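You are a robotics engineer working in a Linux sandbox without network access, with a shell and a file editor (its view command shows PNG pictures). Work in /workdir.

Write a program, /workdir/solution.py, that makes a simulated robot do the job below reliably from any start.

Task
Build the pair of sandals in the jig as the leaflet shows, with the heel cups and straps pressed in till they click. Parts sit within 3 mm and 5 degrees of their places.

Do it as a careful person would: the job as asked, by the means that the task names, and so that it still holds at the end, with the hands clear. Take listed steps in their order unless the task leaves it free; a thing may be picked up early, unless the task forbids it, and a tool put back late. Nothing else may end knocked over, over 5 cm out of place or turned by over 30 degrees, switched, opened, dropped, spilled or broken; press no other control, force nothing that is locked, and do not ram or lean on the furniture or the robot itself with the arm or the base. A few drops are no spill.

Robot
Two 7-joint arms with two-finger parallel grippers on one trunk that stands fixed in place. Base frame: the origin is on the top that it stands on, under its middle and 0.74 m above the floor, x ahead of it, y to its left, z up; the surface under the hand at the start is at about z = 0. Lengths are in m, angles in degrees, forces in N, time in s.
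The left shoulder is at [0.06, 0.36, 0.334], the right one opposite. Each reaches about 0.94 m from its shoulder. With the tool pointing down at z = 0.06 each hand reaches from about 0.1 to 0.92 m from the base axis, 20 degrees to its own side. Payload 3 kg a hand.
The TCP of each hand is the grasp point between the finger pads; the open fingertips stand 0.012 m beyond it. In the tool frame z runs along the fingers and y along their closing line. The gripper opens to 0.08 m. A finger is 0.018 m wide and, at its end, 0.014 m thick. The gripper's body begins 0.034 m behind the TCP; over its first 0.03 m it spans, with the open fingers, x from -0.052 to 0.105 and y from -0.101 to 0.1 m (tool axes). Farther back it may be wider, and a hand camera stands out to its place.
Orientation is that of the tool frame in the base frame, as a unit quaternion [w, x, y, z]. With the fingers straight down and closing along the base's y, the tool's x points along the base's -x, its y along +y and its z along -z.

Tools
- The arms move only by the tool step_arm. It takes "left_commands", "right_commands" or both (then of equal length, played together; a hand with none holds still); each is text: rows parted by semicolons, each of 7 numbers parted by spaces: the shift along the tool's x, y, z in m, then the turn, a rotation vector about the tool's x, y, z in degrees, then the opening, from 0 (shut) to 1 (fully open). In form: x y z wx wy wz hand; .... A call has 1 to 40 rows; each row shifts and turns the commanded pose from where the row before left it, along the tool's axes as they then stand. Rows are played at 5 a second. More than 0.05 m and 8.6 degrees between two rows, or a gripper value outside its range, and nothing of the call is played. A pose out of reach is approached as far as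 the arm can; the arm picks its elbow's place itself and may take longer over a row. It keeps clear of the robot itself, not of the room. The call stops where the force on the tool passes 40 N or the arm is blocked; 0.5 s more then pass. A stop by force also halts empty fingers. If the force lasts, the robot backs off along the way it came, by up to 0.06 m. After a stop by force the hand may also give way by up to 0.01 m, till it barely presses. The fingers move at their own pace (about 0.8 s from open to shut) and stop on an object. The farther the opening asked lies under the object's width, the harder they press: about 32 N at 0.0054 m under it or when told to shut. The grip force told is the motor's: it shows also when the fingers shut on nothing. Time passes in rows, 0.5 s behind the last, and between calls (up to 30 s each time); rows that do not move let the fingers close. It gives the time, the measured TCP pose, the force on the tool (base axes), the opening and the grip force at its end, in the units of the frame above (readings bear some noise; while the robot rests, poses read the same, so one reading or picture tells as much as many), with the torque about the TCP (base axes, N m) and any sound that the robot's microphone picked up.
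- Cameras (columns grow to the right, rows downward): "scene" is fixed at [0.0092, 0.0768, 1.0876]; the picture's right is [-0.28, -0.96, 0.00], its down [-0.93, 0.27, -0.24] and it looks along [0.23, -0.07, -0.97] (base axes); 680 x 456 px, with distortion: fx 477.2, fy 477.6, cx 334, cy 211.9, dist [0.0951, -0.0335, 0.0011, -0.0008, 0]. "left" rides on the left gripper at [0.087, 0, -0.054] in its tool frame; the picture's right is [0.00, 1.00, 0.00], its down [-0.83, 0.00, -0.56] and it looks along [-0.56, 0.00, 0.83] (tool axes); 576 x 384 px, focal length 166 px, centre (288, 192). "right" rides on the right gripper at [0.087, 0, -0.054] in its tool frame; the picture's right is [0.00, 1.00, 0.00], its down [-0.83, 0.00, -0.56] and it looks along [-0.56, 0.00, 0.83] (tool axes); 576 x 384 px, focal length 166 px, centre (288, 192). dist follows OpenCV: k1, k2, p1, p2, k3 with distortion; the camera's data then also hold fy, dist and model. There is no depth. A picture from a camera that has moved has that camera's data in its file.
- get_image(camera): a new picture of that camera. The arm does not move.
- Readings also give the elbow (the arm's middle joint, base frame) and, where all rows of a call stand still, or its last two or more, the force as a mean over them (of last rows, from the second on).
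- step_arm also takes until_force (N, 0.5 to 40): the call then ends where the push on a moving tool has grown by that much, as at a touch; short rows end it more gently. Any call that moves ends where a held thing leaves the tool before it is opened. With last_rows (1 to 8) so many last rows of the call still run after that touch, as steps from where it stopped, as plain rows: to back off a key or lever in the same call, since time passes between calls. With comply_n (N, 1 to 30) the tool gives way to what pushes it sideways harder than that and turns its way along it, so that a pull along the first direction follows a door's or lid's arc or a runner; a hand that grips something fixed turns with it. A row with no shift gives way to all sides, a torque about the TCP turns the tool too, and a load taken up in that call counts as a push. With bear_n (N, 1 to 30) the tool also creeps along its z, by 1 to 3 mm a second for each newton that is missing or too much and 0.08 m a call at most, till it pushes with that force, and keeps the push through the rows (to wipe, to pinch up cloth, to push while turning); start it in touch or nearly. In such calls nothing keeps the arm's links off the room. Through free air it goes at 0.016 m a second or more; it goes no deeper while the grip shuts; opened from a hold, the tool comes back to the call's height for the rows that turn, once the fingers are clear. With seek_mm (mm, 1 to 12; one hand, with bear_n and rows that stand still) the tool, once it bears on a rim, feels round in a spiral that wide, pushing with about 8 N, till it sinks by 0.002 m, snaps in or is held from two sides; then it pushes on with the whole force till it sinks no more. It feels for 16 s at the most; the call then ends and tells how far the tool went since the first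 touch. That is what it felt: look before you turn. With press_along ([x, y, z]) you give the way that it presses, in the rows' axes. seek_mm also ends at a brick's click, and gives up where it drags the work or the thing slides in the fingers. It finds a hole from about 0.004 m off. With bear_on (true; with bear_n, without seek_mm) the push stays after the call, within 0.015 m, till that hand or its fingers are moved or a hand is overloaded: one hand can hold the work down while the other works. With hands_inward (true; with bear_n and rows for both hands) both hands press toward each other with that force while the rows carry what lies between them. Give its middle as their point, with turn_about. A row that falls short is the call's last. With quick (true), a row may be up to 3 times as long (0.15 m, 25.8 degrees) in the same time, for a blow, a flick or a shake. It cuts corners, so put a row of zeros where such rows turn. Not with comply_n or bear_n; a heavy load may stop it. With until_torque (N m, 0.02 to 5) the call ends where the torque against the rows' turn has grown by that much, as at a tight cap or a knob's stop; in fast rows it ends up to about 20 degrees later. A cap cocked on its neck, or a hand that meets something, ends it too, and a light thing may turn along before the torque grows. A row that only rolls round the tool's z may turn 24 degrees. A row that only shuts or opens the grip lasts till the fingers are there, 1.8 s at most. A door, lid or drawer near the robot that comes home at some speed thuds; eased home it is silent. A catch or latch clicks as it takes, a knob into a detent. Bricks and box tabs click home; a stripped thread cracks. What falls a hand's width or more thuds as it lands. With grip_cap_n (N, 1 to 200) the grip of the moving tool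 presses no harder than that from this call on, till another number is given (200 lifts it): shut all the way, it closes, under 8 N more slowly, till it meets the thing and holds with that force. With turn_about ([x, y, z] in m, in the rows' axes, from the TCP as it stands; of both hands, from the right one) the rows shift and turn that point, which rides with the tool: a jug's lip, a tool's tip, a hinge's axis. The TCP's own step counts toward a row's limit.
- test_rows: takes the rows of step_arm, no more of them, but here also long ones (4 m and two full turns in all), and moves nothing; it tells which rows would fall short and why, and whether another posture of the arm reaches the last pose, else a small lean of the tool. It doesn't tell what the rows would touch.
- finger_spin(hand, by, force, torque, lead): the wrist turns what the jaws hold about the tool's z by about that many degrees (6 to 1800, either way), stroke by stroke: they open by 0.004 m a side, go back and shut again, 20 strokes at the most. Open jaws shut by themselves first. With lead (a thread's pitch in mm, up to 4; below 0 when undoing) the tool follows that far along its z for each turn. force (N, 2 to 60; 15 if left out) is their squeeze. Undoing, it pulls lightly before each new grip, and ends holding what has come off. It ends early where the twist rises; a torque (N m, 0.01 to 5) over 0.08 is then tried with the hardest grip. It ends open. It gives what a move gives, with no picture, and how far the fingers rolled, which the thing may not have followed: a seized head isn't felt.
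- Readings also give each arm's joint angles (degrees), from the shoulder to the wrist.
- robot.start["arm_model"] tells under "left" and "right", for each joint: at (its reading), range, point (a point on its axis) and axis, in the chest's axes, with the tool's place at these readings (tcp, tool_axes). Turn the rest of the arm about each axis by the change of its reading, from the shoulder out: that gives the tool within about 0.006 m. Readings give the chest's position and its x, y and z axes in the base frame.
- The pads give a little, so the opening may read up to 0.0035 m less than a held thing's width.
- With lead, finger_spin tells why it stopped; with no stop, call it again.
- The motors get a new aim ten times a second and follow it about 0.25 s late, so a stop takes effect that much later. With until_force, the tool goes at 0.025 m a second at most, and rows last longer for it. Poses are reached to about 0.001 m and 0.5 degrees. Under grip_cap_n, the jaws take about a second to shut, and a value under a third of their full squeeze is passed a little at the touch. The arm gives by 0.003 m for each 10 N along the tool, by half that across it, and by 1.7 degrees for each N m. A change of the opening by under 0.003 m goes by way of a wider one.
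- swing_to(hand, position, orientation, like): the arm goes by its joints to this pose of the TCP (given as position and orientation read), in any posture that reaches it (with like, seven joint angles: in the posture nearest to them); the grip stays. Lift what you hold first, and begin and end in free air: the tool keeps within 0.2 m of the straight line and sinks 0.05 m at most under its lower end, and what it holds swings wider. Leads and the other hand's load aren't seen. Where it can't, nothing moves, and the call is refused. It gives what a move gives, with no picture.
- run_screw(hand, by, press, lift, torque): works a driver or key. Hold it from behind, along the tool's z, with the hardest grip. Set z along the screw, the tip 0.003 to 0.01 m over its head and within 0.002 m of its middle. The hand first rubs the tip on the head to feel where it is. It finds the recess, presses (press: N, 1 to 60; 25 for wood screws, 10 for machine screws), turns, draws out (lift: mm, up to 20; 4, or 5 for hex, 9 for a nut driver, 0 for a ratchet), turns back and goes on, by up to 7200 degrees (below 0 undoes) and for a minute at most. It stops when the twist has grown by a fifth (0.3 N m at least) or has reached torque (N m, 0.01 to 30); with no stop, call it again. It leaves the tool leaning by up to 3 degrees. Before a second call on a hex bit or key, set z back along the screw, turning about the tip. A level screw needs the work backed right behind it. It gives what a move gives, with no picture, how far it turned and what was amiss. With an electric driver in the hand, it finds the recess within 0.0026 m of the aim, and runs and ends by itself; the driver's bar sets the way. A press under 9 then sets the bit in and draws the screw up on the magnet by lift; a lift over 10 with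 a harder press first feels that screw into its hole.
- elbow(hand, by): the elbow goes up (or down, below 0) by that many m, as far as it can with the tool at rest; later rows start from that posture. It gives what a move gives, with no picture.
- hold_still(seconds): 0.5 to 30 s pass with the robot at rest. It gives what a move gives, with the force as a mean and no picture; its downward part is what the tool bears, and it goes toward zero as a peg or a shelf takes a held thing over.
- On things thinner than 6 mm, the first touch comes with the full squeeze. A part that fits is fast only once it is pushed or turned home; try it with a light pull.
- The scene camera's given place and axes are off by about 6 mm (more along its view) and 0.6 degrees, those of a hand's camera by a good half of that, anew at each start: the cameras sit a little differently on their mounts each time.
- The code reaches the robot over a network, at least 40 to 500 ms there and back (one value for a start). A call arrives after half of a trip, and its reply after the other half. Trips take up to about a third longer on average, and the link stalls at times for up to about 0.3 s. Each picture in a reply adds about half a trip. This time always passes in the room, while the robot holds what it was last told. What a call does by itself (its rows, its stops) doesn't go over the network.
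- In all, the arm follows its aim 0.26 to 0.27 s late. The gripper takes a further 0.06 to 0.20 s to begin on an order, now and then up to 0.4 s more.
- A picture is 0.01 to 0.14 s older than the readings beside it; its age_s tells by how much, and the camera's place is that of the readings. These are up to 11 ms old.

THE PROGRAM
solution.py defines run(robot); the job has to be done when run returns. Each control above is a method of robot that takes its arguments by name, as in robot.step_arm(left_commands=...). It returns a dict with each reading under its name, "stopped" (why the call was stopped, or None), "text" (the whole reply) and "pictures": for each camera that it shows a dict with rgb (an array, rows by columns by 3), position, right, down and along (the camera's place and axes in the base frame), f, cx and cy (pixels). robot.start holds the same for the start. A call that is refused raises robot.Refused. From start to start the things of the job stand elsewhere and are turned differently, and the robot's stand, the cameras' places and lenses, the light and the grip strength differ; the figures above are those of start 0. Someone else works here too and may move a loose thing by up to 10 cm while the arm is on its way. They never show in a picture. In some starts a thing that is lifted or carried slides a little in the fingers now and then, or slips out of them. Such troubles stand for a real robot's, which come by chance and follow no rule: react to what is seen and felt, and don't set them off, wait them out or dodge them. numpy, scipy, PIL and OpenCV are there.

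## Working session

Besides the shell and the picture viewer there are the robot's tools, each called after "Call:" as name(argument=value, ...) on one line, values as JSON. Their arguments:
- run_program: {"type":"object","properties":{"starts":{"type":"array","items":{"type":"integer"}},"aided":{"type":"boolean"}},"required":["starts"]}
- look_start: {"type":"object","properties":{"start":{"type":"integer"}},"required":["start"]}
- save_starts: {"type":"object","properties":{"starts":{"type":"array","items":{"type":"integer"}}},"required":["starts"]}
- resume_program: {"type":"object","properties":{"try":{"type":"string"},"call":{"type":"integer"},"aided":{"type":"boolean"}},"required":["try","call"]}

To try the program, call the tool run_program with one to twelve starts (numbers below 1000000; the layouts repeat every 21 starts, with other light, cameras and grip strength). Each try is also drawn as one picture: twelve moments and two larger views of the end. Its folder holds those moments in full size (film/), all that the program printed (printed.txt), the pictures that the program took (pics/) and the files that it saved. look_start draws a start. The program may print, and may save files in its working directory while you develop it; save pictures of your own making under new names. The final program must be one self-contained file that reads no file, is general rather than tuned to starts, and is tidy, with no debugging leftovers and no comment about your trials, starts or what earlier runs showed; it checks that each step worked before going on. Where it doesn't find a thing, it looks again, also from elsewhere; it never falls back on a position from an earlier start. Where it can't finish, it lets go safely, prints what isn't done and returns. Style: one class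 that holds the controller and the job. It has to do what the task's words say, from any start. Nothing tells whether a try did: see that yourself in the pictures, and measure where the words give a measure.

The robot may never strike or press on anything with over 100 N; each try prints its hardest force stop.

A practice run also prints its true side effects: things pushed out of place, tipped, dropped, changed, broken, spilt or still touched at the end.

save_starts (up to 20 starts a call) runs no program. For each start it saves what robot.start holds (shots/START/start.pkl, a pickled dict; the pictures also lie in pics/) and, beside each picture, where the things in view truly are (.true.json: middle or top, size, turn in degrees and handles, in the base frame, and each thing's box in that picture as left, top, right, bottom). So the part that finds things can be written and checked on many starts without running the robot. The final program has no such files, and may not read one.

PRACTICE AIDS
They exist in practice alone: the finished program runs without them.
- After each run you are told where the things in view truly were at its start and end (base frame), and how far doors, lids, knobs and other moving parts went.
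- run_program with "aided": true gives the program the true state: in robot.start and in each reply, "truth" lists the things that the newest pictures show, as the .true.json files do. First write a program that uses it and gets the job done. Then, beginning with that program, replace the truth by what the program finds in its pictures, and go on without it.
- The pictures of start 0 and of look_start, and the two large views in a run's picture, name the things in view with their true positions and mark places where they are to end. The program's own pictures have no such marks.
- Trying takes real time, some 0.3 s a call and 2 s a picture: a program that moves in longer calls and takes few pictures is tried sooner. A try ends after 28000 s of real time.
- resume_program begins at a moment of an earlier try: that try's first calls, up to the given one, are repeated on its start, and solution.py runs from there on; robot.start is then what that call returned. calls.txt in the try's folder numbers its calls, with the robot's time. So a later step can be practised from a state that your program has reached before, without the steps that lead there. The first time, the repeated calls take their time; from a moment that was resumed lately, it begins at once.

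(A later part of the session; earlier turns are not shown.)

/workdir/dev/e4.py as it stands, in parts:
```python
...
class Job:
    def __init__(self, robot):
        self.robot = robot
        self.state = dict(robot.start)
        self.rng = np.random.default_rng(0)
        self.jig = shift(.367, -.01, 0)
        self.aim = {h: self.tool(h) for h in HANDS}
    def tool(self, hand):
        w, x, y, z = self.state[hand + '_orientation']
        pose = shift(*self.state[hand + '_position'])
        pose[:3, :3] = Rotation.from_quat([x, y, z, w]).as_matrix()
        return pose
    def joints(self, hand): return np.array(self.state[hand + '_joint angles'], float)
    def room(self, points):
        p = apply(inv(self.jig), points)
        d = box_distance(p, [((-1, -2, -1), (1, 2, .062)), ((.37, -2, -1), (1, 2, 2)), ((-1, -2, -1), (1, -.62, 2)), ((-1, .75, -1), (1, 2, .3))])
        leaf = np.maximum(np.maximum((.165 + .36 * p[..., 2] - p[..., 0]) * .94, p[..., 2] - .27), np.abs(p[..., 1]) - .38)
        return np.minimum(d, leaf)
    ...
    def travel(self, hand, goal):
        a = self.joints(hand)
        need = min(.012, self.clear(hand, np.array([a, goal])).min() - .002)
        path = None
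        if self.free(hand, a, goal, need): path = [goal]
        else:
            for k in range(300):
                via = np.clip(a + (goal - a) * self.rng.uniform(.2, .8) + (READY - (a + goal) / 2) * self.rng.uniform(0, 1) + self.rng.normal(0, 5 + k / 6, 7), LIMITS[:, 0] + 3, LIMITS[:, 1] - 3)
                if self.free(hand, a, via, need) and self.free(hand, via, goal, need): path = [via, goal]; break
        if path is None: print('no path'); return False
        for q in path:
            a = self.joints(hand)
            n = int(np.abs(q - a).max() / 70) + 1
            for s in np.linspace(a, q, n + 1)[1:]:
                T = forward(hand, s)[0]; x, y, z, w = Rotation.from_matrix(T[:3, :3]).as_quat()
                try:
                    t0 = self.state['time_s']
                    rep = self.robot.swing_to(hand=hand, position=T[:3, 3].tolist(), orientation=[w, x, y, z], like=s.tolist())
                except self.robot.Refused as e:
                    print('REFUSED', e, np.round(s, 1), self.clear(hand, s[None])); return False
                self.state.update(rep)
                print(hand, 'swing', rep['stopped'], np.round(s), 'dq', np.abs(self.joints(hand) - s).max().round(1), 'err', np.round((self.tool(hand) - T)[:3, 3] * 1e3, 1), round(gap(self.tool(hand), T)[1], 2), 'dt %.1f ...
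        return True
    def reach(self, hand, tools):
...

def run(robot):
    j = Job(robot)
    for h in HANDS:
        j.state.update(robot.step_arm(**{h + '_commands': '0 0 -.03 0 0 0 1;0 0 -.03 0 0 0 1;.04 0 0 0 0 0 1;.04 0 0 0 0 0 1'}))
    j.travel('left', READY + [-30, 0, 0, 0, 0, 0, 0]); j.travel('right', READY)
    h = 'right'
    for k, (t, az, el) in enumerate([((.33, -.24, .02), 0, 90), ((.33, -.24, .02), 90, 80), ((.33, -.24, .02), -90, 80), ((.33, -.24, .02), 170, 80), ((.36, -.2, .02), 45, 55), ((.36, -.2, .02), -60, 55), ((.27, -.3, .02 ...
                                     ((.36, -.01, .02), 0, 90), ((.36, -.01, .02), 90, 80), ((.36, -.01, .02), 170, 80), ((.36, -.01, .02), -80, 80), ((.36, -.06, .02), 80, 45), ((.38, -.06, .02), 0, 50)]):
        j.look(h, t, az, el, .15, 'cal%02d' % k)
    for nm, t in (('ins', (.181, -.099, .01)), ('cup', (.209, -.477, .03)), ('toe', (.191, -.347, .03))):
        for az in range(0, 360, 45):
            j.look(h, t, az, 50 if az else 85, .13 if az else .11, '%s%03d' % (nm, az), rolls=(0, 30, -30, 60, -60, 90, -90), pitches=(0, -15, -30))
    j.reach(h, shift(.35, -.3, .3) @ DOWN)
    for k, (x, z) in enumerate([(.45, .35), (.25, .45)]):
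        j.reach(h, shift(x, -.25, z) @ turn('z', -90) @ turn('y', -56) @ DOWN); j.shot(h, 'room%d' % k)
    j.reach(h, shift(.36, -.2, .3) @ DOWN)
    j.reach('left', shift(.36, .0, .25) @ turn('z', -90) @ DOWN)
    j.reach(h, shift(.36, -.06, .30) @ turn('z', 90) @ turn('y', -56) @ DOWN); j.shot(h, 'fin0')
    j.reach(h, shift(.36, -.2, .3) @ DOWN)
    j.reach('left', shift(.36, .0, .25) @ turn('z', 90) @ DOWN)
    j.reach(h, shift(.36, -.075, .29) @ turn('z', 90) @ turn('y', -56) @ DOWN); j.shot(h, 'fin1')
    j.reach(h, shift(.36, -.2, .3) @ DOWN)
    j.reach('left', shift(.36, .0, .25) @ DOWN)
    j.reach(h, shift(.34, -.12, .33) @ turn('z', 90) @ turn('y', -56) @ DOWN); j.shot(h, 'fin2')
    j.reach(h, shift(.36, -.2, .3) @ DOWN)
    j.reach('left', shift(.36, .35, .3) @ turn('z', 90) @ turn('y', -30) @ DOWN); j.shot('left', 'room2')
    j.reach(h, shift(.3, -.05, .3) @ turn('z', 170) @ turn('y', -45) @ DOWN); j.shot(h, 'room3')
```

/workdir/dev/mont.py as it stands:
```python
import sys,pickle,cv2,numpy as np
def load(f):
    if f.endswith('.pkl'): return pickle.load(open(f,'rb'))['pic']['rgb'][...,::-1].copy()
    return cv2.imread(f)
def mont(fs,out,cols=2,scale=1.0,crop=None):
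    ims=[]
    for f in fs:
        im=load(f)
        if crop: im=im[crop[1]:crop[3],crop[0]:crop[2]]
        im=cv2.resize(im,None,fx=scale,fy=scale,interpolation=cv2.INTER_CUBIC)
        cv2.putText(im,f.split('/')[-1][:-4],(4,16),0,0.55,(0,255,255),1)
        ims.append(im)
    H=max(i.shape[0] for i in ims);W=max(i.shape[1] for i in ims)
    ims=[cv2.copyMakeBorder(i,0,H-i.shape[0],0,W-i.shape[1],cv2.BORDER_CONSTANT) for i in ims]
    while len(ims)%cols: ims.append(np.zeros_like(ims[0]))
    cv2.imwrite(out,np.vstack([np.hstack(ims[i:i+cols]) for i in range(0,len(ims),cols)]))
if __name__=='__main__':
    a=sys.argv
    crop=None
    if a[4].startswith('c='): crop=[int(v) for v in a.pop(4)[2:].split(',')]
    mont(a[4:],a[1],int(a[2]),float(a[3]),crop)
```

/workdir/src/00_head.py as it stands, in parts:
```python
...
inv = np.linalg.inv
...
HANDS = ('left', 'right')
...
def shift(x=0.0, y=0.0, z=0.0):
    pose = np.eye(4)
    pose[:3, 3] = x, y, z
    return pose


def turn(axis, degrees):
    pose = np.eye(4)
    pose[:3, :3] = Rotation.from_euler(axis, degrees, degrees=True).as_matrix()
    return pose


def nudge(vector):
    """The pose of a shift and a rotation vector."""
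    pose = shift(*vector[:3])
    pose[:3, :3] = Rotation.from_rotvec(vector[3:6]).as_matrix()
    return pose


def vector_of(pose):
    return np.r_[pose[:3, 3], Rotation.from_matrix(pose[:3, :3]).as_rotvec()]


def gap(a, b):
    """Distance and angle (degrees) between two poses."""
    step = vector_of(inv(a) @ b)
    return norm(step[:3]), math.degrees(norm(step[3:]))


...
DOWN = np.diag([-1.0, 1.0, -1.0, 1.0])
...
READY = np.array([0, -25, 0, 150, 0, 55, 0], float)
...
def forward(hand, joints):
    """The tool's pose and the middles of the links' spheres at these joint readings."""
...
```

View /workdir/v/ins.png

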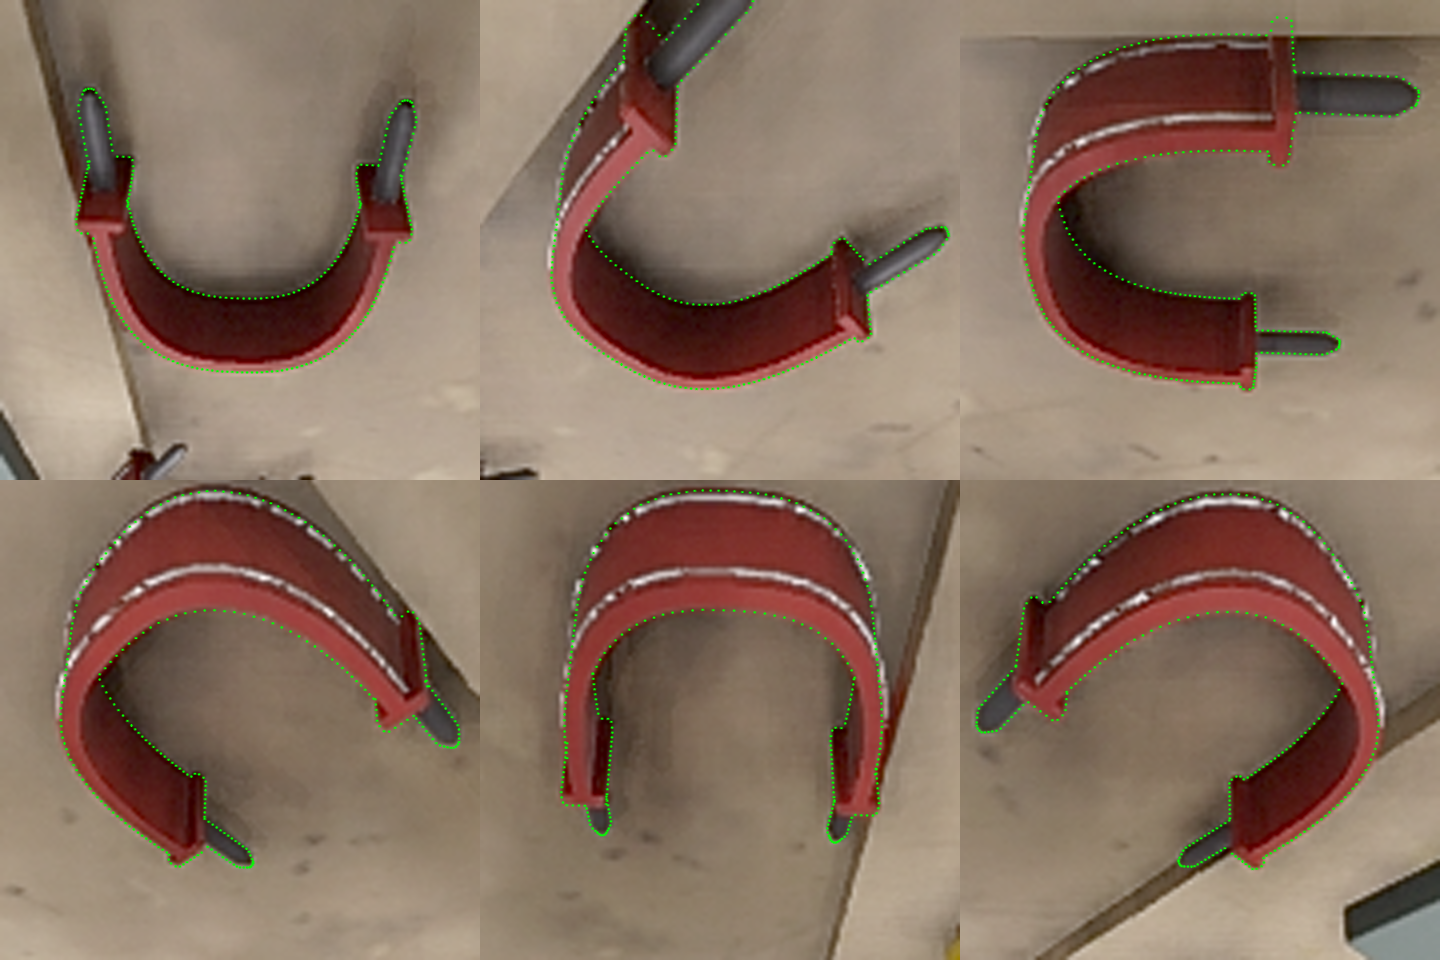

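View /workdir/v/a.png

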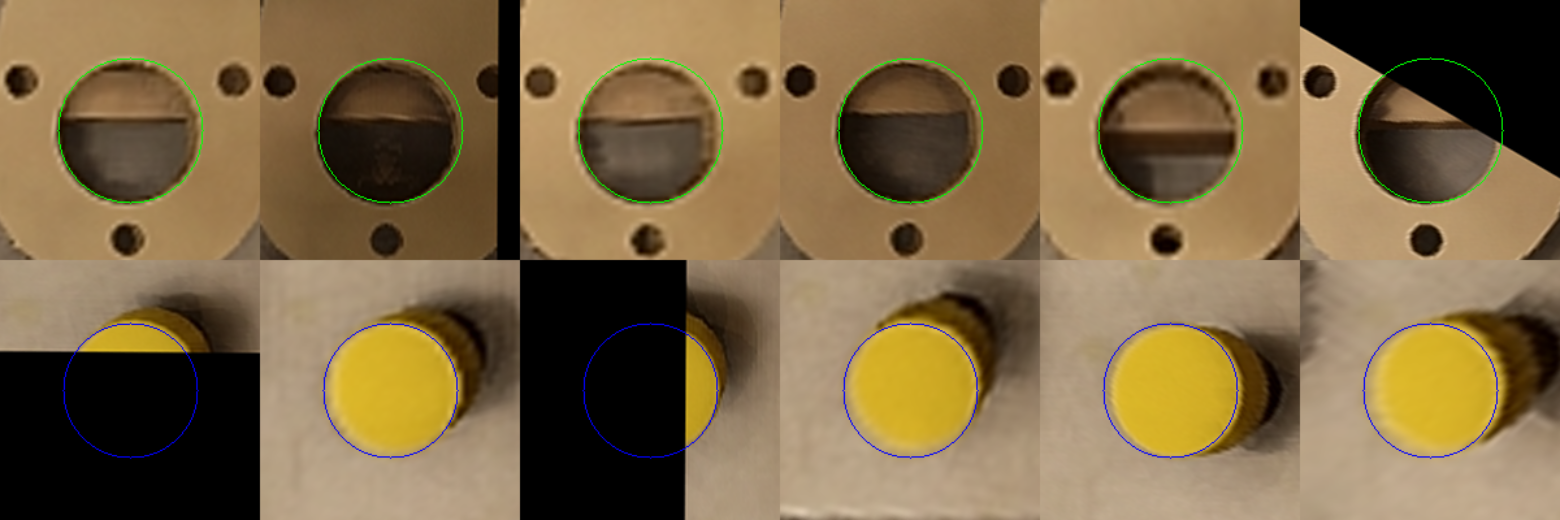

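```bash
cd /workdir && python3 - <<'EOF'
s=open('dev/e4.py').read()
s=s[:s.index('def run(robot)')]
s=s.replace("                print(hand, 'swing'","                self.aim[hand]=T\n                if 0: print(hand, 'swing'")
s+='''
    def move(self, hand, pose, width=None, step=.03, pad=0, tag='', **kw):
        if width is not None: self.width[hand] = width
        a = self.aim[hand]; d, ang = gap(a, pose)
        n = max(1, math.ceil(d / step), math.ceil(ang / 7))
        v = vector_of(inv(a) @ pose); way = [a @ nudge(v * i / n) for i in range(n + 1)]
        rows = [np.r_[(u := vector_of(inv(p) @ q))[:3], np.degrees(u[3:]), self.width[hand] / .08] for p, q in zip(way, way[1:])] + [np.r_[np.zeros(6), self.width[hand] / .08]] * pad
        rep = self.robot.step_arm(**{hand + '_commands': ';'.join(' '.join('%.5f' % x for x in r) for r in rows)}, **kw)
        self.state.update(rep)
        self.aim[hand] = self.tool(hand) if rep['stopped'] or 'bear_n' in kw else pose
        T = self.tool(hand); F = forward(hand, self.joints(hand))[0]
        extra = {k: v for k, v in rep.items() if not k.startswith(('left_', 'right_', 'chest')) and k not in ('text', 'time_s', 'pictures', 'stopped', 'truth')}
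        print(tag, 'at', T[:3, 3], 'err', np.round((F - pose)[:3, 3] * 1e3, 1), '%.2f' % gap(T, pose)[1], 'F', rep[hand + '_force'], 'M', rep[hand + '_torque'], 'w', rep[hand + '_grip_width'], rep[hand + '_finger_force'], rep['stopped'], extra, 't', rep['time_s'])
        return rep
    def exact(self, hand, name=None):
        rep = self.robot.get_image(camera=hand); p = rep['pictures'][hand]
        if name:
            with open('%s.pkl' % name, 'wb') as f: pickle.dump({'pic': p, 'truth': rep.get('truth'), 'last': {k: v for k, v in self.state.items() if k != 'pictures'}}, f)
        return p
'''
s=s.replace("        self.aim = {","        self.width = {h: self.state[h + '_grip_width'] for h in HANDS}\n        self.aim = {")
s=s.replace("(1, 2, .062))","(1, 2, .03))")
open('dev/proto.py','w').write(s)
EOF
cat > dev/p1.py <<'EOF'
def run(robot):
    j = Job(robot)
    for h in HANDS:
        j.state.update(robot.step_arm(**{h + '_commands': '0 0 -.03 0 0 0 1;0 0 -.03 0 0 0 1;.04 0 0 0 0 0 1;.04 0 0 0 0 0 1'}))
    j.travel('left', READY + [-30, 0, 0, 0, 0, 0, 0]); j.travel('right', READY)
    h = 'right'; J = shift(.3672, -.0103, 0); seat = .0205
    G = shift(-.018, -.003, 0) @ turn('z', -5.5) @ DOWN
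    for nm, y, th in (('out', -.3757, .006), ('mid', -.1807, .009), ('bed', -.278, .005)):
        P = J @ shift(.045, y, .0165) @ shift(z=.0105) @ G
        j.reach(h, shift(z=.08) @ P); j.move(h, shift(z=.08) @ P, .066)
        j.move(h, P, tag=nm + ' down'); j.move(h, P, 0, pad=1, tag='grip'); j.exact(h, nm + '0')
        j.move(h, shift(z=.06) @ P, tag='lift'); j.exact(h, nm + '1')
        Q = J @ shift(0, -.0527, seat + .0105) @ G
        j.move(h, shift(z=.045) @ Q, tag='over'); j.exact(h, nm + '2')
        j.move(h, shift(z=.0025) @ Q, step=.005, until_force=8, tag='lower')
        j.move(h, j.aim[h], .062, pad=1, tag='open'); j.move(h, shift(z=.08) @ j.aim[h], tag='up'); j.exact(h, nm + '3')
        seat += th
    P = J @ shift(-.115, -.155, .0165 + .0135) @ DOWN
    j.reach(h, shift(z=.08) @ P); j.move(h, shift(z=.08) @ P, .045)
    j.move(h, P, tag='cushion down'); j.move(h, P, 0, pad=1, tag='grip')
    j.move(h, shift(z=.07) @ P, tag='lift'); j.exact(h, 'cu1')
    Q = J @ shift(-.063, -.052, seat - .005 + .0135) @ DOWN
    j.move(h, shift(z=.04) @ Q, tag='over')
    j.move(h, shift(z=.002) @ Q, step=.004, until_force=4, tag='lower')
    j.move(h, j.aim[h], .036, pad=1, tag='open'); j.move(h, shift(z=.08) @ j.aim[h], tag='up'); j.exact(h, 'cu3')
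    # cup
    C = shift(.169, -.01, .018) @ turn('z', -167)
    G = shift(.002, 0, .017) @ turn('z', 180) @ DOWN
    P = C @ G
    print(j.reach(h, shift(z=.08) @ P)); j.move(h, shift(z=.08) @ P, .065); j.exact(h, 'cup0')
    j.move(h, P, tag='cup down'); j.move(h, P, 0, pad=1, tag='grip')
    j.move(h, shift(z=.1) @ P, tag='lift'); j.exact(h, 'cup1')
    Q = J @ shift(-.0661, -.052, seat) @ G
    print(j.reach(h, shift(z=.06) @ Q)); j.move(h, shift(z=.022) @ Q, tag='over'); j.exact(h, 'cup2')
    j.move(h, shift(z=-.003) @ Q, step=.002, until_force=4, tag='lower')
    for k in range(7):
        rep = j.move(h, shift(z=-.0015) @ j.aim[h], pad=2, tag='push')
        if rep['stopped']: break
    print(rep['text'])
    j.move(h, j.aim[h], .06, pad=1, tag='open'); j.move(h, shift(z=.08) @ j.aim[h], tag='up'); j.exact(h, 'cup3')
EOF
cat src/00_head.py dev/proto.py dev/p1.py > solution.py
```

```text
(no output)
```

Call:
run_program(starts=[8], aided=true)

```text
start 8: the program ran to its end; ended at 102 s after 74 calls; force stops 0; side effects: none; picture: runs/007_start8/film.png
truly, at the start (base frame, m): left sandal outsole middle [0.412, 0.365, 0.02], turned 0.0 degrees; left sandal midsole middle [0.412, 0.17, 0.022], turned 0.0 degrees; left sandal footbed middle [0.412, 0.268, 0.02], turned 0.0 degrees; heel cushion middle [0.252, 0.145, 0.021], turned -90.0 degrees; right sandal outsole middle [0.412, -0.385, 0.02], turned 0.0 degrees; right sandal midsole middle [0.412, -0.19, 0.022], turned 0.0 degrees; right sandal footbed middle [0.412, -0.288, 0.02], turned 0.0 degrees; heel cushion middle [0.252, -0.165, 0.021], turned -90.0 degrees; heel cup middle [0.169, -0.01, 0.025], turned -167.0 degrees; instep strap middle [0.174, 0.193, 0.01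], turned -74.0 degrees; toe strap middle [0.243, 0.427, 0.023], turned 93.0 degrees; heel cup middle [0.188, -0.289, 0.025], turned 19.0 degrees; instep strap middle [0.189, -0.147, 0.03], turned -130.0 degrees; toe strap middle [0.242, -0.484, 0.023], turned 118.0 degrees; sandal leaflet middle [0.637, -0.01, 0.133], turned -90.0 degrees; sandal jig middle [0.367, -0.01, 0.03], turned -90.0 degrees
truly, at the end (base frame, m): left sandal outsole middle [0.412, 0.365, 0.02], turned 0.0 degrees; left sandal midsole middle [0.412, 0.17, 0.022], turned 0.0 degrees; left sandal footbed middle [0.412, 0.268, 0.02], turned 0.0 degrees; heel cushion middle [0.252, 0.145, 0.021], turned -90.0 degrees; right sandal outsole middle [0.368, -0.061, 0.024], turned -1.0 degrees; right sandal midsole middle [0.368, -0.062, 0.032], turned -1.0 degrees; right sandal footbed middle [0.368, -0.062, 0.039], turned 0.0 degrees; heel cushion middle [0.304, -0.061, 0.04], turned -86.0 degrees; heel cup middle [0.302, -0.06, 0.05], turned 0.0 degrees; instep strap middle [0.174, 0.193, 0.01], turned -74.0 degrees; toe strap middle [0.243, 0.427, 0.023], turned 93.0 degrees; heel cup middle [0.188, -0.289, 0.025], turned 19.0 degrees; instep strap middle [0.189, -0.147, 0.03], turned -130.0 degrees; toe strap middle [0.242, -0.484, 0.023], turned 118.0 degrees; sandal board middle [0.367, -0.01, 0.015], turned -90.0 degrees; sandal jig middle [0.367, -0.01, 0.03], turned -90.0 degrees
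ight joints allow a turn about the tool's z of": [240.0, -130.0]} t 90.2
push at [ 0.3027 -0.062   0.0772] err [1.1 0.9 2.8] 0.20 F [-4.1, -2.6, 14.0] M [-0.02, 0.16, -0.02] w 0.0452 20.8 None {"right joints allow a turn about the tool's z of": [240.0, -130.0]} t 91.5
push at [ 0.3027 -0.062   0.0773] err [1.  1.1 4.1] 0.11 F [-3.4, -2.2, 21.3] M [-0.08, 0.17, -0.01] w 0.0452 20.1 None {"right joints allow a turn about the tool's z of": [240.0, -130.0]} t 92.8
push at [ 0.3029 -0.0618  0.0772] err [0.8 1.6 5.8] 0.11 F [-2.4, -2.6, 25.5] M [-0.05, 0.15, -0.04] w 0.0452 21.4 None {"right joints allow a turn about the tool's z of": [240.0, -130.0]} t 94.2
push at [ 0.3037 -0.062   0.0748] err [1.9 1.2 4.9] 0.68 F [-0.8, -2.5, 17.4] M [0.29, -0.09, -0.04] w 0.0452 20.5 None {"right joints allow a turn about the tool's z of": [240.0, -130.0]} t 95.6
push at [ 0.3033 -0.0627  0.0695] err [1.5 0.9 1.2] 0.23 F [1.2, -0.2, 4.3] M [0.03, -0.07, -0.02] w 0.0455 20.7 None {"right joints allow a turn about the tool's z of": [290.0, -130.0]} t 97.0
push at [ 0.3032 -0.0626  0.0693] err [1.4 0.1 2.3] 0.32 F [2.9, -1.7, 7.4] M [0.11, -0.1, -0.04] w 0.0455 20.7 None {"right joints allow a turn about the tool's z of": [300.0, -130.0]} t 98.3
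time_s: 98.3
left_position: [0.3984, 0.5555, 0.2956]
left_orientation: [0.0, -0.258, 0.966, -0.001]
left_force: [0.3, -0.2, 0.4]
left_mean force: [0.14, 0.4, -0.31]
left_torque: [0.04, 0.01, 0.01]
left_grip_width: 0.0801
left_finger_force: 0.1
left_joint angles: [-29.8, -25.1, -0.3, 150.1, 0.0, 55.0, -0.1]
left_elbow: [0.0087, 0.3308, 0.6551]
right_position: [0.3032, -0.0626, 0.0693]
right_orientation: [-0.003, 1.0, 0.0, 0.003]
right_force: [2.9, -1.7, 7.4]
right_mean force: [1.71, -1.46, 8.68]
right_torque: [0.11, -0.1, -0.04]
right_grip_width: 0.0455
right_finger_force: 20.7
right_joint angles: [-15.1, 19.7, 54.9, 154.6, -51.4, 20.8, -92.5]
right_elbow: [0.2224, -0.3323, 0.6153]
right joints allow a turn about the tool's z of: [300.0, -130.0]
chest position: [-0.0001, 0.0002, 0.3341]
chest axes: [[1.0, 0.0, 0.0001], [0.0, 1.0, 0.0], [-0.0001, 0.0, 1.0]]
open at [ 0.3032 -0.0626  0.0694] err [1.4 0.5 2.4] 0.32 F [-1.3, -0.2, -1.1] M [0.01, 0.02, -0.01] w 0.0604 0.1 None {"right joints allow a turn about the tool's z of": [290.0, -130.0]} t 100.5
up at [ 0.3035 -0.0615  0.1481] err [1.  1.7 1.1] 0.26 F [-0.2, 0.6, -0.4] M [0.02, -0.01, -0.03] w 0.0604 0.0 None {"right joints allow a turn about the tool's z of": [240.0, -120.0]} t 101.9
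```

```bash
cd /workdir && sed -E 's/\{"right joints[^}]*\}//' runs/007_start8/printed.txt | head -52; python3 dev/mont.py v/a.png 3 0.9 runs/007_start8/{out0,out1,out2,out3,bed1,bed3,cu1,cu3,cup0,cup1,cup2,cup3}.pkl
```

```text
 at [ 0.3939 -0.3885  0.1064] err [-0.3  0.  -0.4] 0.26 F [0.9, -0.2, -0.9] M [0.0, -0.03, 0.0] w 0.0658 0.0 None  t 10.1
out down at [ 0.395  -0.3907  0.0267] err [ 1.  -1.8 -0.4] 0.20 F [-0.2, -0.8, -0.1] M [-0.01, -0.01, -0.01] w 0.0658 0.0 None  t 11.4
grip at [ 0.3949 -0.3907  0.0269] err [ 0.8 -2.2  0.1] 0.23 F [0.4, -0.1, 0.3] M [0.02, 0.05, -0.02] w 0.051 21.3 None  t 13.3
lift at [ 0.3938 -0.3899  0.0869] err [-0.8 -0.3 -0.4] 0.16 F [-0.1, 0.3, 0.3] M [-0.02, 0.05, 0.03] w 0.051 20.5 None  t 14.7
over at [ 0.3515 -0.0683  0.0758] err [ 2.3 -2.5 -0.3] 0.20 F [1.2, -0.4, -0.3] M [0.0, 0.03, 0.02] w 0.051 21.1 None  t 18.0
lower at [ 0.3495 -0.0649  0.0427] err [0.4 1.3 9.2] 0.41 F [0.7, 2.1, 0.6] M [-0.04, -0.07, 0.12] w 0.0511 20.4 stopped in row 9 (right hand): the force on the tool changed by as much as was asked; the commanded pose now lies on the row's line, as far along as the tool got  t 20.9
open at [ 0.3493 -0.0659  0.0427] err [-0.5 -1.1 -0.2] 0.47 F [-0.6, -0.5, -0.7] M [-0.02, 0.01, 0.02] w 0.062 0.0 None  t 22.3
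up at [ 0.35   -0.0672  0.1226] err [ 0.3 -2.3 -0.2] 0.49 F [0.1, 0.0, -0.8] M [0.01, -0.02, -0.01] w 0.062 0.1 None  t 23.7
 at [ 0.3941 -0.1939  0.1069] err [0.2 0.4 0. ] 0.20 F [-0.2, 0.8, 0.6] M [-0.02, 0.01, 0.02] w 0.066 0.0 None  t 28.0
mid down at [ 0.3949 -0.1942  0.027 ] err [ 1.2 -0.4  0.4] 0.11 F [0.5, -0.1, 0.2] M [-0.01, 0.0, 0.01] w 0.066 0.2 None  t 29.9
grip at [ 0.3947 -0.194   0.0269] err [0.5 0.7 0.1] 0.11 F [-0.1, 0.8, -0.1] M [0.0, 0.01, -0.03] w 0.0512 20.9 None  t 31.7
lift at [ 0.3951 -0.1938  0.0866] err [ 0.7  0.3 -0.3] 0.16 F [-0.6, 0.2, 0.5] M [0.03, -0.02, -0.01] w 0.0513 21.3 None  t 33.1
over at [ 0.3485 -0.0654  0.0831] err [-0.7  0.5  1.2] 0.11 F [0.1, -0.2, -0.5] M [-0.02, 0.0, 0.03] w 0.0512 21.3 None  t 35.2
lower at [ 0.3489 -0.0649  0.041 ] err [-0.2  1.3  1.3] 0.59 F [0.2, 0.3, 2.7] M [0.01, 0.04, 0.28] w 0.0512 20.9 None  t 38.1
open at [ 0.3491 -0.0651  0.0391] err [-0.1  0.7 -0.6] 0.16 F [0.0, 0.6, -0.2] M [0.01, -0.04, -0.01] w 0.062 0.1 None  t 39.5
up at [ 0.3498 -0.0672  0.1212] err [ 0.6 -0.8  1.8] 0.26 F [0.3, 0.5, 0.7] M [0.0, 0.03, -0.01] w 0.062 0.3 None  t 40.8
 at [ 0.3946 -0.291   0.1064] err [ 0.9  0.  -0.1] 0.28 F [0.7, -0.1, 0.5] M [-0.04, 0.01, 0.0] w 0.0662 0.1 None  t 44.8
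bed down at [ 0.3937 -0.2893  0.0273] err [-0.3  1.9  0.3] 0.28 F [-1.1, 0.1, 0.5] M [-0.01, 0.02, -0.03] w 0.0662 0.0 None  t 46.1
grip at [ 0.3937 -0.2894  0.0272] err [-1.2  2.   0.1] 0.28 F [-0.2, -0.1, 0.4] M [0.02, -0.01, 0.05] w 0.0507 20.9 None  t 47.7
lift at [ 0.3947 -0.2924  0.0878] err [ 0.3 -1.2  0.8] 0.38 F [0.1, 0.2, -0.2] M [-0.04, 0.03, 0.02] w 0.0507 21.3 None  t 49.1
over at [ 0.3496 -0.0665  0.0906] err [ 1.2 -0.8 -0.2] 0.26 F [-0.1, 0.3, 0.5] M [0.02, 0.01, 0.0] w 0.0507 20.9 None  t 51.8
lower at [ 0.3501 -0.0651  0.0521] err [0.8 1.4 3.8] 0.11 F [-0.2, 0.7, -0.1] M [0.03, 0.04, 0.0] w 0.0507 20.5 stopped in row 9 (right hand): the force on the tool changed by as much as was asked; the commanded pose now lies on the row's line, as far along as the tool got  t 55.0
open at [ 0.3501 -0.065   0.052 ] err [ 0.4 -0.2  0.1] 0.00 F [0.2, 0.1, -0.5] M [0.02, 0.01, -0.01] w 0.0615 0.2 None  t 56.3
up at [ 0.3477 -0.0666  0.1303] err [-2.4 -1.  -1.7] 0.00 F [0.1, -0.6, -0.3] M [0.01, -0.02, -0.05] w 0.0615 0.0 None  t 57.6
 at [ 0.2522 -0.1648  0.1099] err [-0.   0.8  0. ] 0.11 F [-0.1, 0.9, 0.7] M [0.02, -0.01, -0.02] w 0.0445 0.0 None  t 61.6
cushion down at [ 0.2523 -0.1653  0.0314] err [ 0.3 -0.5  1.3] 0.00 F [0.6, -0.4, -0.5] M [-0.01, 0.02, 0.01] w 0.0445 0.1 None  t 63.0
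grip at [ 0.2522 -0.1654  0.0313] err [-0.4 -0.3  1. ] 0.11 F [0.8, -0.5, -0.5] M [-0.02, -0.02, -0.05] w 0.0243 20.9 None  t 64.5
lift at [ 0.2534 -0.165   0.1003] err [ 0.8 -0.3  0.1] 0.11 F [-0.5, 0.4, 0.0] M [-0.08, -0.01, -0.04] w 0.0243 21.0 None  t 66.0
over at [ 0.3033 -0.0627  0.0894] err [-0.6 -0.6  0.6] 0.16 F [0.9, 0.5, 0.6] M [-0.01, -0.01, 0.0] w 0.0243 20.7 None  t 67.9
lower at [ 0.3048 -0.0616  0.0561] err [0.7 1.  5.4] 0.16 F [-0.2, 0.4, -0.3] M [-0.01, 0.0, 0.02] w 0.0243 20.8 stopped in row 10 (right hand): the force on the tool changed by as much as was asked; the commanded pose now lies on the row's line, as far along as the tool got  t 70.7
open at [ 0.3044 -0.0617  0.0562] err [-0.7 -0.2 -0.1] 0.00 F [0.4, 0.3, 0.7] M [-0.02, 0.0, -0.02] w 0.0363 0.0 None  t 72.0
up at [ 0.3042 -0.0625  0.1364] err [-0.9 -1.2 -0.2] 0.16 F [-0.2, 0.2, -0.4] M [0.0, 0.0, -0.01] w 0.0363 0.1 None  t 73.5
no clear 0.0023936705291271176
False
 at [ 0.1652 -0.0107  0.1142] err [-1.6  0.2 -0.6] 0.27 F [-0.9, 0.0, -0.3] M [0.0, -0.01, 0.02] w 0.0653 0.1 None  t 75.7
cup down at [ 0.1661 -0.0108  0.0361] err [-0.5 -0.7  1.3] 0.34 F [-0.1, -0.4, -0.5] M [-0.02, 0.02, 0.02] w 0.0653 0.1 None  t 77.3
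grip at [ 0.1659 -0.0109  0.0362] err [-1.1 -0.5  1.3] 0.34 F [0.1, -1.2, -0.5] M [0.0, 0.04, -0.02] w 0.0452 20.6 None  t 79.4
lift at [ 0.1659 -0.0107  0.1335] err [-1.2 -0.1 -1.5] 0.28 F [-0.4, 0.6, 0.4] M [-0.04, 0.0, 0.0] w 0.0452 21.5 None  t 81.0
REFUSED it found no way there; nothing moved [-22.2   6.3  83.8 156.4  -7.5  39.9 -29.6] [0.04047203]
False
over at [ 0.3011 -0.0635  0.0796] err [-1.5 -1.   0.1] 0.51 F [-0.3, -1.6, 0.1] M [0.02, 0.02, -0.01] w 0.0452 20.8 None  t 87.3
lower at [ 0.302  -0.0632  0.0774] err [-1.4 -1.1 22.8] 0.16 F [-0.6, -0.6, 0.4] M [0.01, 0.03, -0.01] w 0.0452 20.8 stopped in row 3 (right hand): the force on the tool changed by as much as was asked; the commanded pose now lies on the row's line, as far along as the tool got  t 88.8
push at [ 0.3022 -0.0624  0.0773] err [-0.2  1.3  1.5] 0.28 F [-0.2, -1.5, 4.7] M [-0.06, 0.11, 0.04] w 0.0452 21.3 None  t 90.2
push at [ 0.3027 -0.062   0.0772] err [1.1 0.9 2.8] 0.20 F [-4.1, -2.6, 14.0] M [-0.02, 0.16, -0.02] w 0.0452 20.8 None  t 91.5
push at [ 0.3027 -0.062   0.0773] err [1.  1.1 4.1] 0.11 F [-3.4, -2.2, 21.3] M [-0.08, 0.17, -0.01] w 0.0452 20.1 None  t 92.8
push at [ 0.3029 -0.0618  0.0772] err [0.8 1.6 5.8] 0.11 F [-2.4, -2.6, 25.5] M [-0.05, 0.15, -0.04] w 0.0452 21.4 None  t 94.2
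push at [ 0.3037 -0.062   0.0748] err [1.9 1.2 4.9] 0.68 F [-0.8, -2.5, 17.4] M [0.29, -0.09, -0.04] w 0.0452 20.5 None  t 95.6
push at [ 0.3033 -0.0627  0.0695] err [1.5 0.9 1.2] 0.23 F [1.2, -0.2, 4.3] M [0.03, -0.07, -0.02] w 0.0455 20.7 None  t 97.0
push at [ 0.3032 -0.0626  0.0693] err [1.4 0.1 2.3] 0.32 F [2.9, -1.7, 7.4] M [0.11, -0.1, -0.04] w 0.0455 20.7 None  t 98.3
time_s: 98.3
left_position: [0.3984, 0.5555, 0.2956]
left_orientation: [0.0, -0.258, 0.966, -0.001]
```

View /workdir/v/a.png

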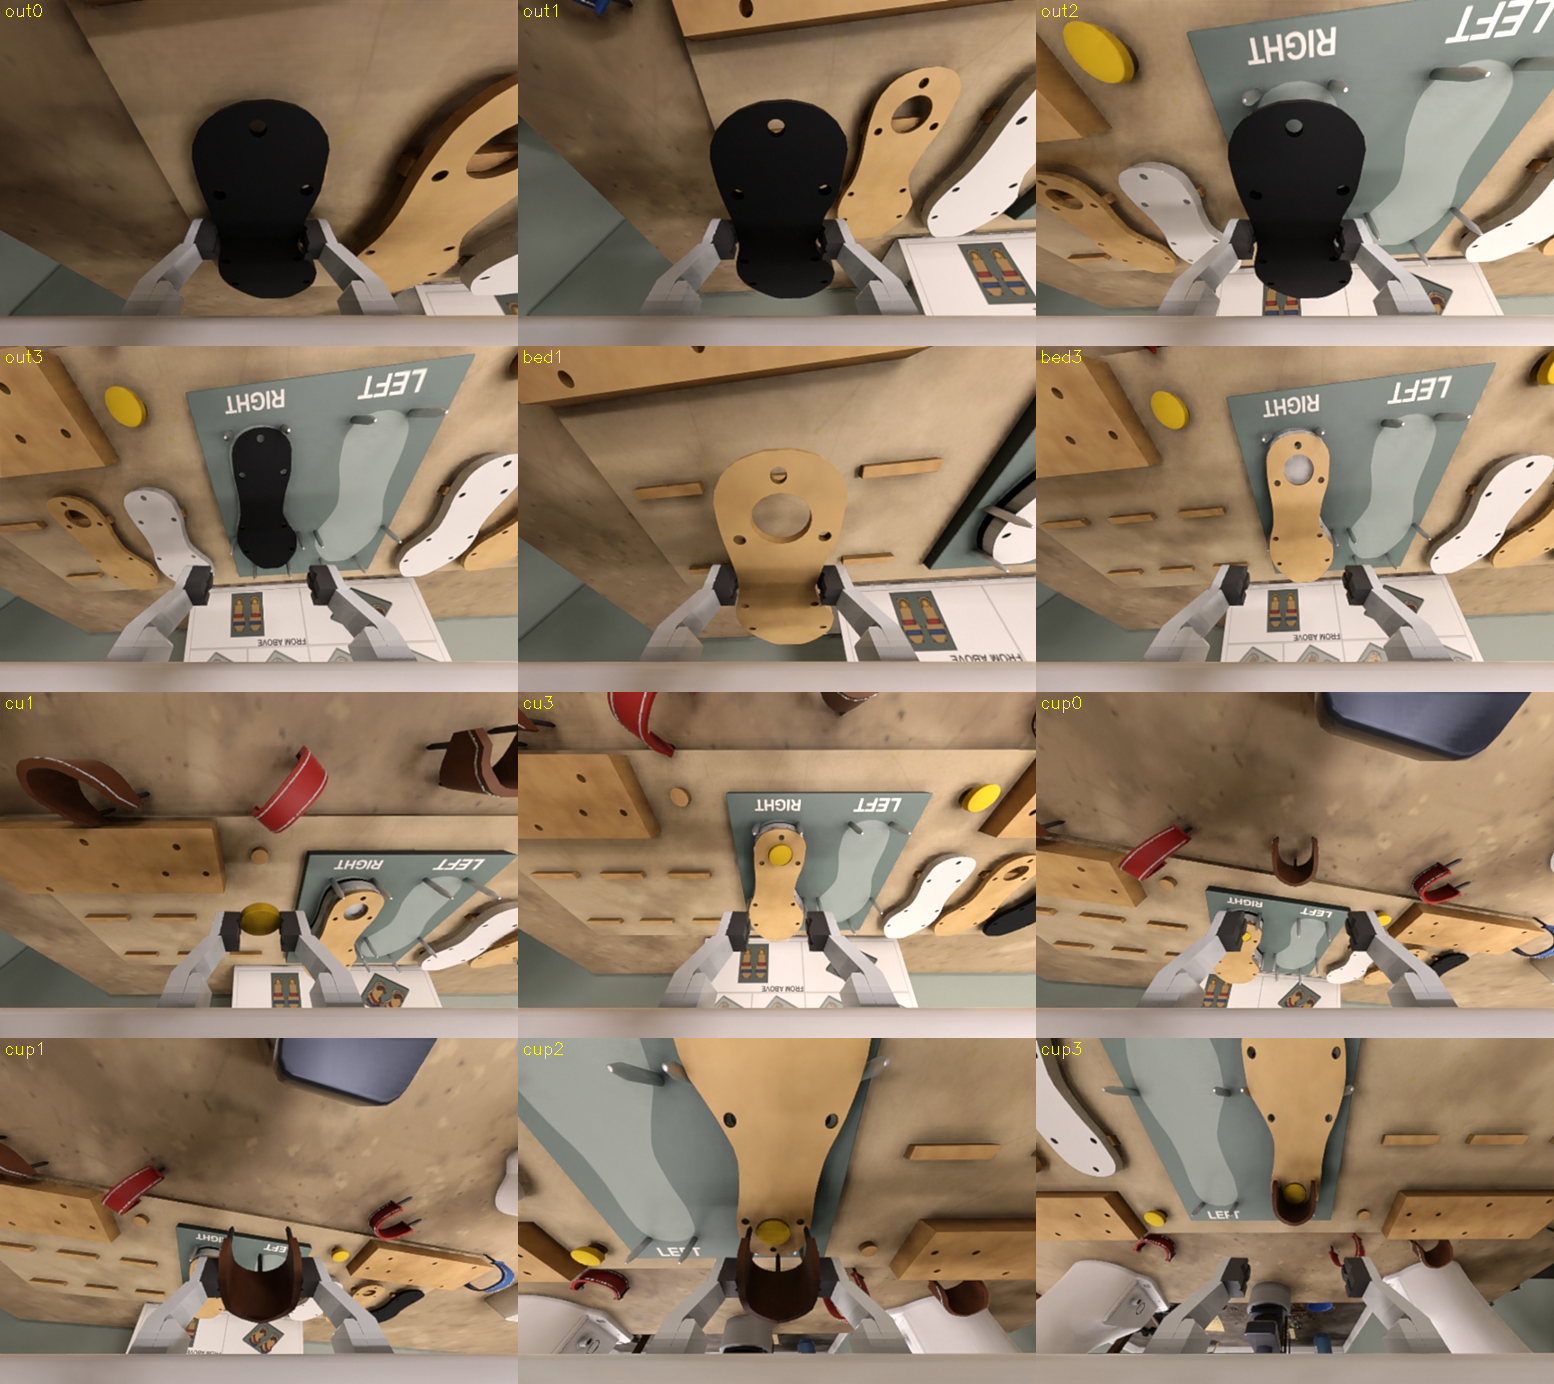

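```bash
cd /workdir && tail -5 runs/007_start8/calls.txt | cut -c1-200; sed -i "s/('left_', 'right_', 'chest')/('left', 'right', 'chest')/; s/np.round((F - pose)\[:3, 3\] \* 1e3, 1)/np.round((T - pose)[:3, 3] * 1e3, 1)/; s/rep\['stopped'\], extra/(rep['stopped'] or '')[:60], extra/" dev/proto.py
cat > dev/p2.py <<'EOF'
def run(robot):
    j = Job(robot); h = 'right'; J = shift(.3672, -.0103, 0)
    def swing(T, tag):
        x, y, z, w = Rotation.from_matrix(T[:3, :3]).as_quat(); q = j.joints(h); t = j.state['time_s']
        try: j.state.update(robot.swing_to(hand=h, position=T[:3, 3].tolist(), orientation=[w, x, y, z], like=q.tolist()))
        except robot.Refused as e: print(tag, e); return
        j.aim[h] = T; print(tag, 'swing err', np.round((j.tool(h) - T)[:3, 3] * 1e3, 1), '%.2f' % gap(j.tool(h), T)[1], 'dq', np.round(j.joints(h) - q, 1), 'dt %.1f' % (j.state['time_s'] - t))
    R = turn('z', 180) @ DOWN
    Q = J @ shift(-.0661 - .016, -.052, .0405 + .032 + .012) @ R
    j.move(h, shift(z=.02) @ Q, 0, pad=1, tag='shut')
    j.move(h, shift(z=-.003) @ Q, step=.002, until_force=4, tag='touch')
    for k in range(9):
        rep = j.move(h, shift(z=-.0015) @ j.aim[h], pad=2, tag='push')
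        if 'lick' in rep['text']: print(rep['text'][-300:], list(rep))
        if rep['stopped']: break
    j.move(h, shift(z=.05) @ Q, tag='up'); j.exact(h, 'cup4')
    rng = np.random.default_rng(1)
    for k in range(4):
        T = J @ shift(*rng.uniform(-.05, .05, 2), .12) @ turn('z', -60) @ R
        j.move(h, T, tag='far')
        for i in range(3):
            j.move(h, shift(*(T - j.tool(h))[:3, 3]) @ j.aim[h], tag='  fix'); print('      real', np.round((j.tool(h) - T)[:3, 3] * 1e3, 1))
        T = shift(.003, .002, -.01) @ T
        swing(T, 'small'); swing(T, 'again')
        j.move(h, shift(z=-.004) @ T, step=.002, tag=' down4'); j.move(h, shift(z=-.02) @ T, step=.002, tag=' down20')
        swing(shift(z=-.02) @ T, 'fix')
EOF
cat src/00_head.py dev/proto.py dev/p2.py > solution.py
```

```text
69 97.0 s step_arm
70 98.3 s step_arm
71 100.5 s step_arm
72 101.9 s step_arm
73 102.1 s get_image
```

Call:
resume_program(try="007_start8", call=73)

```text
start 8: the program ran to its end; ended at 157 s after 46 calls; force stops 1, the hardest at 45 N; side effects: none; picture: runs/008_start8/film.png
truly, at the start (base frame, m): left sandal outsole middle [0.412, 0.365, 0.02], turned 0.0 degrees; left sandal midsole middle [0.412, 0.17, 0.022], turned 0.0 degrees; left sandal footbed middle [0.412, 0.268, 0.02], turned 0.0 degrees; heel cushion middle [0.252, 0.145, 0.021], turned -90.0 degrees; right sandal outsole middle [0.412, -0.385, 0.02], turned 0.0 degrees; right sandal midsole middle [0.412, -0.19, 0.022], turned 0.0 degrees; right sandal footbed middle [0.412, -0.288, 0.02], turned 0.0 degrees; heel cushion middle [0.252, -0.165, 0.021], turned -90.0 degrees; heel cup middle [0.169, -0.01, 0.025], turned -167.0 degrees; instep strap middle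 [0.174, 0.193, 0.01], turned -74.0 degrees; toe strap middle [0.243, 0.427, 0.023], turned 93.0 degrees; heel cup middle [0.188, -0.289, 0.025], turned 19.0 degrees; instep strap middle [0.189, -0.147, 0.03], turned -130.0 degrees; toe strap middle [0.242, -0.484, 0.023], turned 118.0 degrees; sandal leaflet middle [0.637, -0.01, 0.133], turned -90.0 degrees; sandal jig middle [0.367, -0.01, 0.03], turned -90.0 degrees
truly, at the end (base frame, m): left sandal outsole middle [0.412, 0.366, 0.02], turned 0.0 degrees; left sandal midsole middle [0.412, 0.171, 0.022], turned 0.0 degrees; left sandal footbed middle [0.412, 0.268, 0.02], turned 0.0 degrees; heel cushion middle [0.252, 0.145, 0.021], turned -90.0 degrees; right sandal outsole middle [0.368, -0.062, 0.024], turned -1.0 degrees; right sandal midsole middle [0.369, -0.061, 0.032], turned -1.0 degrees; right sandal footbed middle [0.374, -0.06, 0.046], turned -4.0 degrees; heel cushion middle [0.31, -0.057, 0.04], turned -84.0 degrees; heel cup middle [0.301, -0.059, 0.068], turned -2.0 degrees; instep strap middle [0.174, 0.193, 0.01], turned -74.0 degrees; toe strap middle [0.243, 0.427, 0.023], turned 93.0 degrees; heel cup middle [0.188, -0.289, 0.025], turned 19.0 degrees; instep strap middle [0.189, -0.147, 0.03], turned -130.0 degrees; toe strap middle [0.242, -0.484, 0.023], turned 118.0 degrees; sandal jig middle [0.367, -0.01, 0.03], turned -90.0 degrees; sandal board middle [0.367, -0.01, 0.015], turned -90.0 degrees
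': '1, the hardest at 45 N'} t 136.7
  fix at [ 0.3485 -0.0177  0.1204] err [ 0.  -1.3  0.9] 0.28 F [0.5, 0.4, 1.0] M [-0.03, -0.01, 0.03] w 0.0 0.0  {'stops so far': '1, the hardest at 45 N'} t 137.6
      real [0.1 0.3 0.4]
  fix at [ 0.3484 -0.0165  0.1194] err [0.1 0.2 0.3] 0.28 F [-0.3, -0.7, -0.5] M [0.01, 0.0, -0.03] w 0.0 0.0  {'stops so far': '1, the hardest at 45 N'} t 138.5
      real [ 0.   1.5 -0.6]
  fix at [ 0.3484 -0.0184  0.1202] err [ 0.1 -0.2  0.5] 0.30 F [0.2, -0.1, -0.2] M [0.01, -0.01, 0.02] w 0.0 0.2  {'stops so far': '1, the hardest at 45 N'} t 139.4
      real [ 0.  -0.4  0.2]
small swing err [-0.1  0.7  0.1] 0.28 dq [ 3.1  2.7 -3.7 -1.2 -4.3 -0.4  3. ] dt 1.1
again swing err [-0.1  0.4  0.1] 0.28 dq [-0.1 -0.1  0.   0.   0.  -0.1 -0.1] dt 0.9
 down4 at [ 0.3513 -0.0158  0.1055] err [-0.1  0.2 -0.5] 0.28 F [-0.2, 0.2, -0.5] M [-0.05, -0.01, -0.01] w 0.0 0.1  {'stops so far': '1, the hardest at 45 N'} t 142.8
 down20 at [ 0.3514 -0.0151  0.0897] err [ 0.   0.9 -0.3] 0.28 F [-0.2, -0.2, 0.0] M [0.0, -0.02, 0.0] w 0.0 0.1  {'stops so far': '1, the hardest at 45 N'} t 145.1
fix swing err [ 0.1  0.7 -0.3] 0.28 dq [-0.1  0.   0.   0.   0.   0.   0. ] dt 1.0
far at [ 0.4006 -0.02    0.1191] err [ 0.6 -0.6 -0.9] 0.36 F [0.1, -0.1, 0.4] M [0.0, -0.02, -0.02] w 0.0 0.0  {'stops so far': '1, the hardest at 45 N'} t 147.2
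  fix at [ 0.4003 -0.019   0.1211] err [ 1.  -0.2  0.2] 0.28 F [-0.3, 0.6, 0.4] M [0.03, -0.02, 0.0] w 0.0 0.1  {'stops so far': '1, the hardest at 45 N'} t 148.2
      real [0.3 0.4 1.1]
  fix at [ 0.3992 -0.0193  0.1197] err [ 0.2 -0.2 -0.1] 0.28 F [0.7, -0.5, -0.5] M [0.05, 0.01, 0.02] w 0.0 0.1  {'stops so far': '1, the hardest at 45 N'} t 149.1
      real [-0.8  0.1 -0.3]
  fix at [ 0.4002 -0.0194  0.1196] err [ 0.4 -0.2 -0.5] 0.28 F [-0.3, -0.5, 0.3] M [0.0, -0.07, -0.01] w 0.0 0.2  {'stops so far': '1, the hardest at 45 N'} t 150.0
      real [ 0.2 -0.  -0.4]
small swing err [0.3 0.2 0.2] 0.30 dq [ 2.   2.1 -2.3 -1.  -2.6 -0.5  1.7] dt 1.1
again swing err [0.  0.1 0.3] 0.19 dq [ 0.  -0.1  0.   0.   0.   0.   0. ] dt 0.9
 down4 at [ 0.4032 -0.0164  0.1067] err [0.2 1.  0.7] 0.19 F [-0.3, 0.5, 1.1] M [0.01, 0.02, -0.01] w 0.0 0.2  {'stops so far': '1, the hardest at 45 N'} t 153.3
 down20 at [ 0.4026 -0.0175  0.0905] err [-0.4 -0.1  0.5] 0.19 F [-0.3, -0.2, -0.7] M [-0.02, -0.03, 0.0] w 0.0 0.0  {'stops so far': '1, the hardest at 45 N'} t 155.7
fix swing err [-0.5 -0.   0.4] 0.19 dq [0.  0.  0.  0.1 0.  0.  0. ] dt 1.0
```

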